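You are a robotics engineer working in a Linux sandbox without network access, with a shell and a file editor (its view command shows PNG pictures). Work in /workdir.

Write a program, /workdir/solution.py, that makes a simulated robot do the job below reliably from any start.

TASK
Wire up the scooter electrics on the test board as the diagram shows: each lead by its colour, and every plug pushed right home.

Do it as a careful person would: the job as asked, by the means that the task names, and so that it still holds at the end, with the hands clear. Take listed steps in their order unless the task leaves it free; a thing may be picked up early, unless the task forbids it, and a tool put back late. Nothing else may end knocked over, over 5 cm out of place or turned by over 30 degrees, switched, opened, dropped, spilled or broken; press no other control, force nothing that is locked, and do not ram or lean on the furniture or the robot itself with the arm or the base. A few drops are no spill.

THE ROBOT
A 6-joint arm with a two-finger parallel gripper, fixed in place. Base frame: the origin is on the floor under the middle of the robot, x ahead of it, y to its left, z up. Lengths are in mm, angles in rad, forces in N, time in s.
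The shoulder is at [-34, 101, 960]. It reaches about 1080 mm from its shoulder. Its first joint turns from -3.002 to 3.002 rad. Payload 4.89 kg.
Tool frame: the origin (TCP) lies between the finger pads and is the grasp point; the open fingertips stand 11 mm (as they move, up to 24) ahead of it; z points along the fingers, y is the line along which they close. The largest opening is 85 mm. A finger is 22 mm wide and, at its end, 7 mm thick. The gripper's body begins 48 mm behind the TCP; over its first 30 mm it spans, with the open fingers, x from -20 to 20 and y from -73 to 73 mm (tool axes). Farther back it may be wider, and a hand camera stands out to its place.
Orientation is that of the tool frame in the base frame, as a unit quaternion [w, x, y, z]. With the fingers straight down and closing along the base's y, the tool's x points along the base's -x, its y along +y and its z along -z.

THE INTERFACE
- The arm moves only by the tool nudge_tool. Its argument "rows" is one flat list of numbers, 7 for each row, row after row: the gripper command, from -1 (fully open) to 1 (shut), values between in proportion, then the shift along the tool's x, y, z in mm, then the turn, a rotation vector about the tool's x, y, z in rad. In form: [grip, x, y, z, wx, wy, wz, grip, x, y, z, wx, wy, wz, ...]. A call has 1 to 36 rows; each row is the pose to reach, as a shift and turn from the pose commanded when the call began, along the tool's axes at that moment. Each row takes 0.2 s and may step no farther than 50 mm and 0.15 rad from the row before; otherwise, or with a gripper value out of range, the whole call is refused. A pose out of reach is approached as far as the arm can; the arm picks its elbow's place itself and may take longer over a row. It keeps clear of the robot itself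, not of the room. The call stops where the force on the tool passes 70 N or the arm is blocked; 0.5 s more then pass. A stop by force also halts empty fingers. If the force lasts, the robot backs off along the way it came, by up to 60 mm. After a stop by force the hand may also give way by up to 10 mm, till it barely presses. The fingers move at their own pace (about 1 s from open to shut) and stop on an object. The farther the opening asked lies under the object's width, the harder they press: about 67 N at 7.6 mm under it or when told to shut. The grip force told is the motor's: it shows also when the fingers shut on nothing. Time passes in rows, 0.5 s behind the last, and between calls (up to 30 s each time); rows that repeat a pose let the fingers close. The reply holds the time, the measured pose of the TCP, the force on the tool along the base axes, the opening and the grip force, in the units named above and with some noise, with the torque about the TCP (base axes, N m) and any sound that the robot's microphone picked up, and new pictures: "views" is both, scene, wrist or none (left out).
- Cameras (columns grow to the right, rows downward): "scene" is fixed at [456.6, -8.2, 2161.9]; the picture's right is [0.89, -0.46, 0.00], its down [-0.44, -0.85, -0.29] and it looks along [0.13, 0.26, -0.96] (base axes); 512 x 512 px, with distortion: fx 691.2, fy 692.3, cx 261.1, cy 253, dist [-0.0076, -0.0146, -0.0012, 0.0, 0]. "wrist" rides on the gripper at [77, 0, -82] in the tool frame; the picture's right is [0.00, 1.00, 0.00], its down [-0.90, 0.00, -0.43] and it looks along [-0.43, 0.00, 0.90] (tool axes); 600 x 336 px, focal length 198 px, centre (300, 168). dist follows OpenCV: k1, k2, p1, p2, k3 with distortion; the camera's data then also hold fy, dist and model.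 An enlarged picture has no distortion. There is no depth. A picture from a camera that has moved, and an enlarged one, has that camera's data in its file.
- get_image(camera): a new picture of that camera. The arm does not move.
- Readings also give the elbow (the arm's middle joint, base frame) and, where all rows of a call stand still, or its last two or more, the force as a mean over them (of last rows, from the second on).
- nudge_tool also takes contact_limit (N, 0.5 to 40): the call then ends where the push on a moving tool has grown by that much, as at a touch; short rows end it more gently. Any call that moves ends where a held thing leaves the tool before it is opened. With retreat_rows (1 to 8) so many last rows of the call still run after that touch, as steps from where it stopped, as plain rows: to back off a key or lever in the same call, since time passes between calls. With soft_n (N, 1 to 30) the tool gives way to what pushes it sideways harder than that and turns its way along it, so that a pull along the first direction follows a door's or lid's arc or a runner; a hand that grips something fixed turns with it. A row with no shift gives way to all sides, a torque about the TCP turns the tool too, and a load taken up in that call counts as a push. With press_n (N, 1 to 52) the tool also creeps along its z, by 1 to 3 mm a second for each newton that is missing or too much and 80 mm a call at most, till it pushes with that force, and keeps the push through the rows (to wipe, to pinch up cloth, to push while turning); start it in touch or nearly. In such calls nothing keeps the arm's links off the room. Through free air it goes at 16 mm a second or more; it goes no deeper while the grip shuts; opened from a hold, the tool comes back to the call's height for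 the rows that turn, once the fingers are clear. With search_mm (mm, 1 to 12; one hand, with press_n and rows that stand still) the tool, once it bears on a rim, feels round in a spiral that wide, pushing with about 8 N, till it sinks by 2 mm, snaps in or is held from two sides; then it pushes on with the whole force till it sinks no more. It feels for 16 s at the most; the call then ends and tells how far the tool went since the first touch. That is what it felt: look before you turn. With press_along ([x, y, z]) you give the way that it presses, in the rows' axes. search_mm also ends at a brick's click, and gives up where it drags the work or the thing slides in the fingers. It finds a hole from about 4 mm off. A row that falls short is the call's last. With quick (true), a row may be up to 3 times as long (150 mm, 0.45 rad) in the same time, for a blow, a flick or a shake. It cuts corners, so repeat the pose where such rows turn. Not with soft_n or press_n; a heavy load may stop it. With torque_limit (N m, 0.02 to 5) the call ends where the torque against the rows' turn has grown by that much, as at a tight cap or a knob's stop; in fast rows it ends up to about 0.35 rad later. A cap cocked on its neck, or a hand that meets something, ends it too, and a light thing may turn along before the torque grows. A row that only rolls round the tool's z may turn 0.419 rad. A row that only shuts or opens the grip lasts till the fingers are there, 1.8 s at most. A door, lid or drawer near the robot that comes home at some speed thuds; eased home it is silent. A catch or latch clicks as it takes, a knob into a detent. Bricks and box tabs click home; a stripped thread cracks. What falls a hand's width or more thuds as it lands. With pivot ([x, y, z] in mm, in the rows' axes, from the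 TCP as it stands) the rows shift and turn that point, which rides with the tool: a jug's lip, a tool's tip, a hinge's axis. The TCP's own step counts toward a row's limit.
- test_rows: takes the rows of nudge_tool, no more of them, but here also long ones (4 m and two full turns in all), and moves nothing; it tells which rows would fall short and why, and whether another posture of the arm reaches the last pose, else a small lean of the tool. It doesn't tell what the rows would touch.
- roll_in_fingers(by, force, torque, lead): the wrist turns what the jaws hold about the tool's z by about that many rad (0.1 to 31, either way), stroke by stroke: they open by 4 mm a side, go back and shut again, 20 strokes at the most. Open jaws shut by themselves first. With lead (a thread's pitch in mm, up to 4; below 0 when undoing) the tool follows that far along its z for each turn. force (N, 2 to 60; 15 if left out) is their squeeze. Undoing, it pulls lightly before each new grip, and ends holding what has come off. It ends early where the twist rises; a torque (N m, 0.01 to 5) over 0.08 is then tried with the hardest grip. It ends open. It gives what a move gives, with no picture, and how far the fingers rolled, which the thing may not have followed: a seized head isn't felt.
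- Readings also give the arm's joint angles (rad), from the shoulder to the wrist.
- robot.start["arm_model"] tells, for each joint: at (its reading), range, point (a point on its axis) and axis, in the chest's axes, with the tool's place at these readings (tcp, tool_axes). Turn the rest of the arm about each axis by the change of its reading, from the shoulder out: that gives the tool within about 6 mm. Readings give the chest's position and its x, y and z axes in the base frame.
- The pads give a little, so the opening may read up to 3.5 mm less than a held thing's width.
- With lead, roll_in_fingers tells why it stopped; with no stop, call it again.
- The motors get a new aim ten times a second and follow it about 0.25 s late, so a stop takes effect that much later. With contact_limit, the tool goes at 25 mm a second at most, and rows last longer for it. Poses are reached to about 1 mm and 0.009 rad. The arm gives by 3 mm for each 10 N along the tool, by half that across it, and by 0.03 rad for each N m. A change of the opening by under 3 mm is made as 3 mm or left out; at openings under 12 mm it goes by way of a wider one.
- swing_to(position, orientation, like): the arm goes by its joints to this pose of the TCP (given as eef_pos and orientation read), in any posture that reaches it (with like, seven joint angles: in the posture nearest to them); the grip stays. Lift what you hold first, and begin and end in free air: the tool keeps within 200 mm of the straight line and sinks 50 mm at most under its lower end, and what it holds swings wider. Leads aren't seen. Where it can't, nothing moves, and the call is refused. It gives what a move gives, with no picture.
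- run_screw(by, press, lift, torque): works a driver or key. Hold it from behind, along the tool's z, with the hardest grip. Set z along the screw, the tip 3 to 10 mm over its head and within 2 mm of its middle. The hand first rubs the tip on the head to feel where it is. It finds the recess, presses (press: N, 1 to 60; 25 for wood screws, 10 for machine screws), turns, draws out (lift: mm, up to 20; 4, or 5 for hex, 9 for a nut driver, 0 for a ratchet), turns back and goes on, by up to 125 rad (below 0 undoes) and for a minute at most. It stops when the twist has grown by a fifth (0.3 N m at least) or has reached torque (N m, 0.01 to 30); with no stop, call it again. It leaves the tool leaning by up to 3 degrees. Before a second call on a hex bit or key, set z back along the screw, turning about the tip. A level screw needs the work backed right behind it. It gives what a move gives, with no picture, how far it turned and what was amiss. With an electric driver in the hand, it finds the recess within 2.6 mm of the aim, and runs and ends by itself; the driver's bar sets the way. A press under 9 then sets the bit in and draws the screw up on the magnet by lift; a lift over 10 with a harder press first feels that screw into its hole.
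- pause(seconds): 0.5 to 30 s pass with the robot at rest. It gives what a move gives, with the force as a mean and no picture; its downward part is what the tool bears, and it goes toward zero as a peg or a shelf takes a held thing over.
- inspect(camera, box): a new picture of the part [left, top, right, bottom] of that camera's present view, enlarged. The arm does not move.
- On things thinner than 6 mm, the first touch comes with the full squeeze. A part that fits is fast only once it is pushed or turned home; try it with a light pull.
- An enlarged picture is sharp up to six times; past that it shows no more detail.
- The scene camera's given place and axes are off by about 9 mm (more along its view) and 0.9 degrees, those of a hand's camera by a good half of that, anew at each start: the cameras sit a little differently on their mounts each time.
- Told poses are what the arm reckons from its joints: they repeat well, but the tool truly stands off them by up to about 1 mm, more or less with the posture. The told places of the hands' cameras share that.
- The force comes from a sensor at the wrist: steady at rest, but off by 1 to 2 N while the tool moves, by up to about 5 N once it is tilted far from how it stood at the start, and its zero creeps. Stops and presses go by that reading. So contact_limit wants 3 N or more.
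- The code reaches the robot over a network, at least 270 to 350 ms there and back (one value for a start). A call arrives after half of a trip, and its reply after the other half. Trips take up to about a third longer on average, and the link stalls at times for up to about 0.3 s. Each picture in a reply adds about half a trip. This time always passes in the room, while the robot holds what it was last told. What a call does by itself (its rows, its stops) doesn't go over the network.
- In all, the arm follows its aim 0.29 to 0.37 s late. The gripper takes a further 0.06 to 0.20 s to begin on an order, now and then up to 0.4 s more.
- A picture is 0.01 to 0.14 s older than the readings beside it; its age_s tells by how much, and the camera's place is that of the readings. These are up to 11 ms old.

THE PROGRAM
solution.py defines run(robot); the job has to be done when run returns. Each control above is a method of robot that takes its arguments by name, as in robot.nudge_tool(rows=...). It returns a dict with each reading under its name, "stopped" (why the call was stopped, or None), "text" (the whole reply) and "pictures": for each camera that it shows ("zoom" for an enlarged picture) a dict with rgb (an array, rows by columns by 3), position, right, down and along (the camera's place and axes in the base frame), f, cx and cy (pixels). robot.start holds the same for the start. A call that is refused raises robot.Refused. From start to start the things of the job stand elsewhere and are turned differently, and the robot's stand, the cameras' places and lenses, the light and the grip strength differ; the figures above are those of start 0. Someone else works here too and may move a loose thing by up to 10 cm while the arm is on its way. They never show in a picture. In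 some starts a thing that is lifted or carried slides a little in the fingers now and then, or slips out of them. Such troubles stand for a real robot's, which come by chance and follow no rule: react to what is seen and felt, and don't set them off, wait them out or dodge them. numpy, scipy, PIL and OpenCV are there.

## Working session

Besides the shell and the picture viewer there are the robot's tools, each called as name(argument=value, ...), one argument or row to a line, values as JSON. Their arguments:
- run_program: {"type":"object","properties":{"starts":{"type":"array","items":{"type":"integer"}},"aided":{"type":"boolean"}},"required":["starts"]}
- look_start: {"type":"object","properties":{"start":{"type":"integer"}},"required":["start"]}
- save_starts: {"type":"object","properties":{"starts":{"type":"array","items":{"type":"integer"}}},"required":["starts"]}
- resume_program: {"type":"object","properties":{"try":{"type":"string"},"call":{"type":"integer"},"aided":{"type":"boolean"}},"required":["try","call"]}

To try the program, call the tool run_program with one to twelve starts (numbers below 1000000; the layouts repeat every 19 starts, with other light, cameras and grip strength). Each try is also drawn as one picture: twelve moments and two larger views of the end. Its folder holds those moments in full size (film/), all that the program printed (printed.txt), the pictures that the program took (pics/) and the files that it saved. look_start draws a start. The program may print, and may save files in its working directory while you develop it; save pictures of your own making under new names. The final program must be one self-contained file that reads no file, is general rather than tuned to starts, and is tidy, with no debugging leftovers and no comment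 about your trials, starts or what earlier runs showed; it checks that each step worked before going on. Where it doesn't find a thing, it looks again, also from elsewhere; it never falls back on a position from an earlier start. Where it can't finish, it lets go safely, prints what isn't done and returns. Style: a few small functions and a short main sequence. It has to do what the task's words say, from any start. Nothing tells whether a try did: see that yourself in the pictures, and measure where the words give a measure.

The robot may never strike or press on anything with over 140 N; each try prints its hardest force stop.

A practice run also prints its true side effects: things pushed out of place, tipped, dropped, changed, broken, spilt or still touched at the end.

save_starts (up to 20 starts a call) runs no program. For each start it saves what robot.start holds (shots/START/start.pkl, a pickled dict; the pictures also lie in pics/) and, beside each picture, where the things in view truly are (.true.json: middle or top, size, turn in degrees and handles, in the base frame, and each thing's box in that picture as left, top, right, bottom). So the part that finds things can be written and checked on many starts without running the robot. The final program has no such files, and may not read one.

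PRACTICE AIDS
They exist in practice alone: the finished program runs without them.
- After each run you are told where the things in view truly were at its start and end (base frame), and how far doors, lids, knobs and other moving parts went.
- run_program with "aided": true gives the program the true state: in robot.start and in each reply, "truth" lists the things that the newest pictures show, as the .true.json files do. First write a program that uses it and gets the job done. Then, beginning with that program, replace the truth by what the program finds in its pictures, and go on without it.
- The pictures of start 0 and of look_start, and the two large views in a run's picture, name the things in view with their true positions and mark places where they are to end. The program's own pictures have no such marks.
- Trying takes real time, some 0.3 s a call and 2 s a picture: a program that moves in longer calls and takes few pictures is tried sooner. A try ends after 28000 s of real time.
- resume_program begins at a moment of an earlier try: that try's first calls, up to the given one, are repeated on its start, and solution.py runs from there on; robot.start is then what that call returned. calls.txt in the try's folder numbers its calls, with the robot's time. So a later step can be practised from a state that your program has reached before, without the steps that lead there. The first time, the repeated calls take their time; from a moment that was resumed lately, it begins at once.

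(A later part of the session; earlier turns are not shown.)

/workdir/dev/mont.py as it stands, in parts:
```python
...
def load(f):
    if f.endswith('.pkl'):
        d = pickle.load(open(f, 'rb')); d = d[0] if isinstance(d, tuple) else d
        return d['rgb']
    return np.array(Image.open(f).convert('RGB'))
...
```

View /workdir/tmp/m.png

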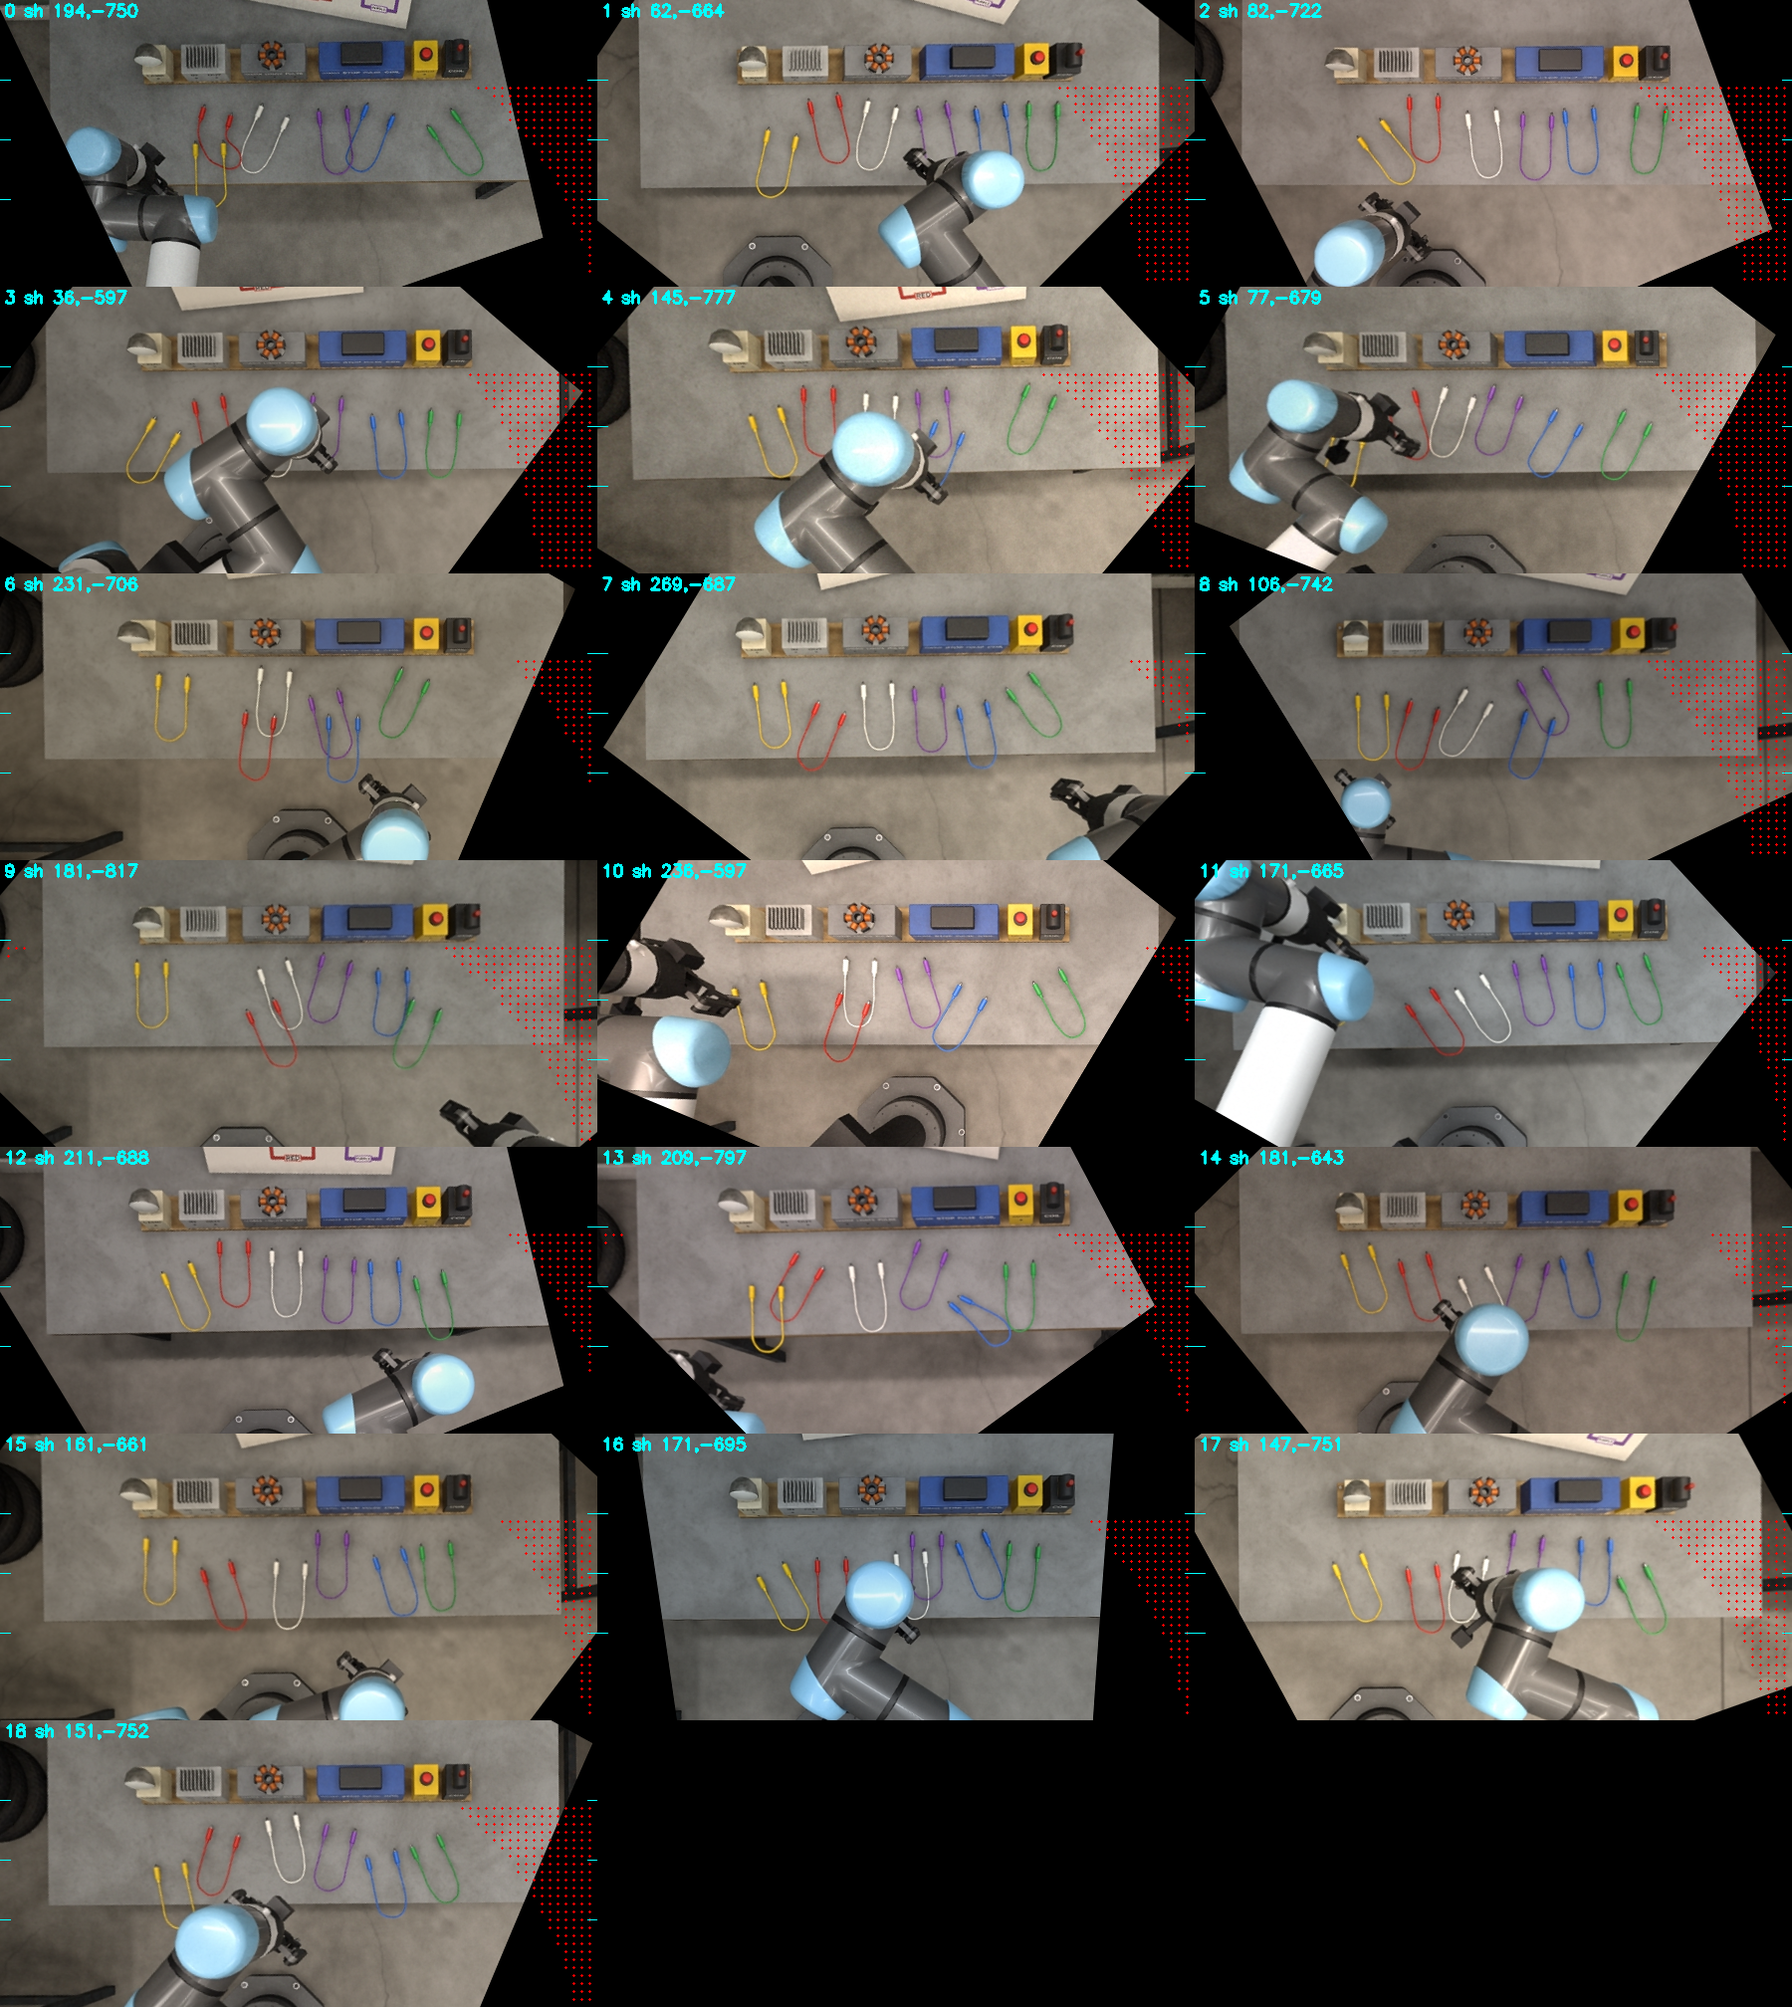

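```bash
cd /workdir && ls shots/6 shots/6/pics; python3 - <<'E'
import json,glob
d=json.load(open(glob.glob('shots/6/pics/*scene.true.json')[0]))
for t in (d if isinstance(d,list) else d.get('things',d)): print(str(t)[:210])
E
grep crowd runs/010_start1/printed.txt | cut -c1-200 | head -12
```

```text
shots/6:
pics
start.pkl

shots/6/pics:
000_scene.json
000_scene.png
000_scene.true.json
000_wrist.json
000_wrist.png
000_wrist.true.json
{'name': 'yellow lead', 'centre': [285.0, 536.0, 743.0], 'corners': [[362.0, 554.0, 746.0], [315.0, 609.0, 746.0], [233.0, 524.0, 742.0], [269.0, 490.0, 742.0]], 'top_z': 746.0, 'box': [174, 142, 226, 180]}
{'name': 'yellow plug', 'centre': [332.0, 623.0, 746.0], 'size': [13.0, 13.0, 48.0], 'yaw': -50.0, 'tilt': 90, 'foot_top_z': [740.0, 753.0], 'box': [218, 136, 235, 144]}
{'name': 'yellow plug', 'centre': [378.0, 568.0, 746.0], 'size': [13.0, 13.0, 48.0], 'yaw': -50.0, 'tilt': 90, 'foot_top_z': [740.0, 753.0], 'box': [226, 160, 244, 169]}
{'name': 'red lead', 'centre': [364.0, 319.0, 742.0], 'corners': [[442.0, 332.0, 746.0], [399.0, 390.0, 746.0], [314.0, 315.0, 740.0], [340.0, 271.0, 738.0]], 'top_z': 746.0, 'box': [167, 230, 221, 269]}
{'name': 'red plug', 'centre': [416.0, 403.0, 746.0], 'size': [13.0, 13.0, 48.0], 'yaw': -54.0, 'tilt': 90, 'foot_top_z': [740.0, 753.0], 'box': [214, 224, 233, 231]}
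{'name': 'red plug', 'centre': [459.0, 345.0, 746.0], 'size': [13.0, 13.0, 48.0], 'yaw': -54.0, 'tilt': 90, 'foot_top_z': [740.0, 753.0], 'box': [221, 251, 240, 260]}
{'name': 'white lead', 'centre': [473.0, 367.0, 743.0], 'corners': [[550.0, 383.0, 746.0], [505.0, 439.0, 746.0], [420.0, 352.0, 742.0], [447.0, 320.0, 742.0]], 'top_z': 746.0, 'box': [215, 226, 271, 266]}
{'name': 'white plug', 'centre': [522.0, 453.0, 746.0], 'size': [13.0, 13.0, 48.0], 'yaw': -51.0, 'tilt': 90, 'foot_top_z': [740.0, 753.0], 'box': [262, 220, 281, 229]}
{'name': 'white plug', 'centre': [567.0, 397.0, 746.0], 'size': [13.0, 13.0, 48.0], 'yaw': -51.0, 'tilt': 90, 'foot_top_z': [740.0, 753.0], 'box': [271, 248, 290, 256]}
{'name': 'purple lead', 'centre': [543.0, 214.0, 743.0], 'corners': [[546.0, 166.0, 742.0], [610.0, 255.0, 746.0], [548.0, 292.0, 746.0], [498.0, 186.0, 742.0]], 'top_z': 746.0, 'box': [219, 289, 275, 341]}
{'name': 'purple plug', 'centre': [559.0, 311.0, 746.0], 'size': [13.0, 13.0, 48.0], 'yaw': -31.0, 'tilt': 90, 'foot_top_z': [740.0, 753.0], 'box': [256, 277, 273, 291]}
{'name': 'purple plug', 'centre': [621.0, 274.0, 746.0], 'size': [13.0, 13.0, 48.0], 'yaw': -31.0, 'tilt': 90, 'foot_top_z': [740.0, 753.0], 'box': [275, 301, 292, 315]}
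{'name': 'blue lead', 'centre': [514.0, 158.0, 743.0], 'corners': [[589.0, 180.0, 746.0], [540.0, 232.0, 747.0], [463.0, 151.0, 742.0], [497.0, 109.0, 738.0]], 'top_z': 747.0, 'box': [198, 311, 254, 357]}
{'name': 'blue plug', 'centre': [556.0, 248.0, 747.0], 'size': [13.0, 13.0, 48.0], 'yaw': -45.0, 'tilt': 89, 'foot_top_z': [739.0, 755.0], 'box': [243, 303, 263, 313]}
{'name': 'blue plug', 'centre': [605.0, 195.0, 746.0], 'size': [13.0, 13.0, 48.0], 'yaw': -46.0, 'tilt': 90, 'foot_top_z': [740.0, 753.0], 'box': [254, 332, 274, 342]}
{'name': 'green lead', 'centre': [688.0, 142.0, 743.0], 'corners': [[767.0, 132.0, 746.0], [742.0, 200.0, 746.0], [634.0, 144.0, 742.0], [648.0, 105.0, 742.0]], 'top_z': 746.0, 'box': [264, 356, 321, 392]}
   crowd [0.30000001192092896, 0.10000000149011612, 0.0, 0.0, 0.0, 0.0, 0.0, 0.0, 0.0, 0.0, 0.0, 0.0, 0.0, 0.0, 0.0, 0.0, 0.0, 0.0, 0.0, 0.0, 0.0, 0.0, 0.0, 0.0, 0.0]
   crowd [0.10000000149011612, 0.800000011920929, 1.0, 1.7000000476837158, 1.7999999523162842, 1.7999999523162842, 1.7999999523162842, 1.7000000476837158, 1.5, 1.0, 0.699999988079071, 0.0, 0.0, 0.0, 0
   crowd [2.799999952316284, 1.2999999523162842, 0.6000000238418579, 0.30000001192092896, 0.10000000149011612, 0.0, 0.0, 0.0, 0.0, 0.0, 0.0, 0.0, 0.20000000298023224, 1.899999976158142, 4.800000190734
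   crowd [0.0, 0.0, 0.0, 0.0, 0.0, 0.0, 0.0, 0.0, 0.0, 0.0, 0.0, 0.0, 0.0, 0.0, 0.0, 0.0, 0.0, 0.0, 0.0, 0.0, 0.0, 0.0, 0.0, 0.0, 0.0]
   crowd [0.0, 0.0, 0.0, 0.0, 0.0, 0.0, 0.0, 0.0, 0.0, 0.0, 0.0, 0.0, 0.0, 0.0, 0.0, 0.0, 0.0, 0.0, 0.0, 0.0, 0.0, 0.0, 0.0, 0.0, 0.0]
   crowd [4.099999904632568, 4.0, 4.099999904632568, 3.799999952316284, 3.0999999046325684, 3.0, 0.6000000238418579, 0.0, 0.0, 0.0, 0.0, 0.0, 0.0, 0.0, 0.0, 0.0, 0.0, 0.0, 0.0, 0.0, 0.0, 0.0, 0.0, 0.0
   crowd [3.5999999046325684, 3.299999952316284, 3.799999952316284, 5.099999904632568, 6.699999809265137, 7.599999904632568, 8.399999618530273, 8.899999618530273, 9.100000381469727, 9.100000381469727,
   crowd [0.20000000298023224, 0.20000000298023224, 0.699999988079071, 1.7000000476837158, 3.0, 4.900000095367432, 7.300000190734863, 9.600000381469727, 11.699999809265137, 13.199999809265137, 14.6999
   crowd [0.0, 0.0, 0.0, 0.0, 0.0, 0.0, 0.0, 0.0, 0.0, 0.0, 0.0, 0.0, 0.0, 0.0, 0.0, 0.0, 0.0, 0.0, 0.0, 0.0, 0.0, 0.0, 0.0, 0.0, 0.0]
   crowd [3.299999952316284, 2.4000000953674316, 1.0, 0.0, 0.0, 0.0, 0.0, 0.0, 0.0, 0.0, 0.0, 0.0, 0.0, 0.0, 0.0, 0.0, 0.0, 0.0, 0.0, 0.0, 0.0, 0.0, 0.0, 0.0, 0.0]
   crowd [0.0, 0.0, 0.0, 0.0, 0.0, 0.0, 0.0, 0.0, 0.0, 0.0, 0.0, 0.0, 0.0, 0.0, 0.0, 0.0, 0.0, 0.0, 0.0, 0.0, 0.0, 0.0, 0.0, 0.0, 0.0]
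   crowd [0.0, 0.0, 0.0, 0.0, 0.0, 0.0, 0.0, 0.0, 0.0, 0.0, 0.0, 0.0, 0.0, 0.0, 0.0, 0.0, 0.0, 0.0, 0.0, 0.0, 0.0, 0.0, 0.0, 0.0, 0.0]
```

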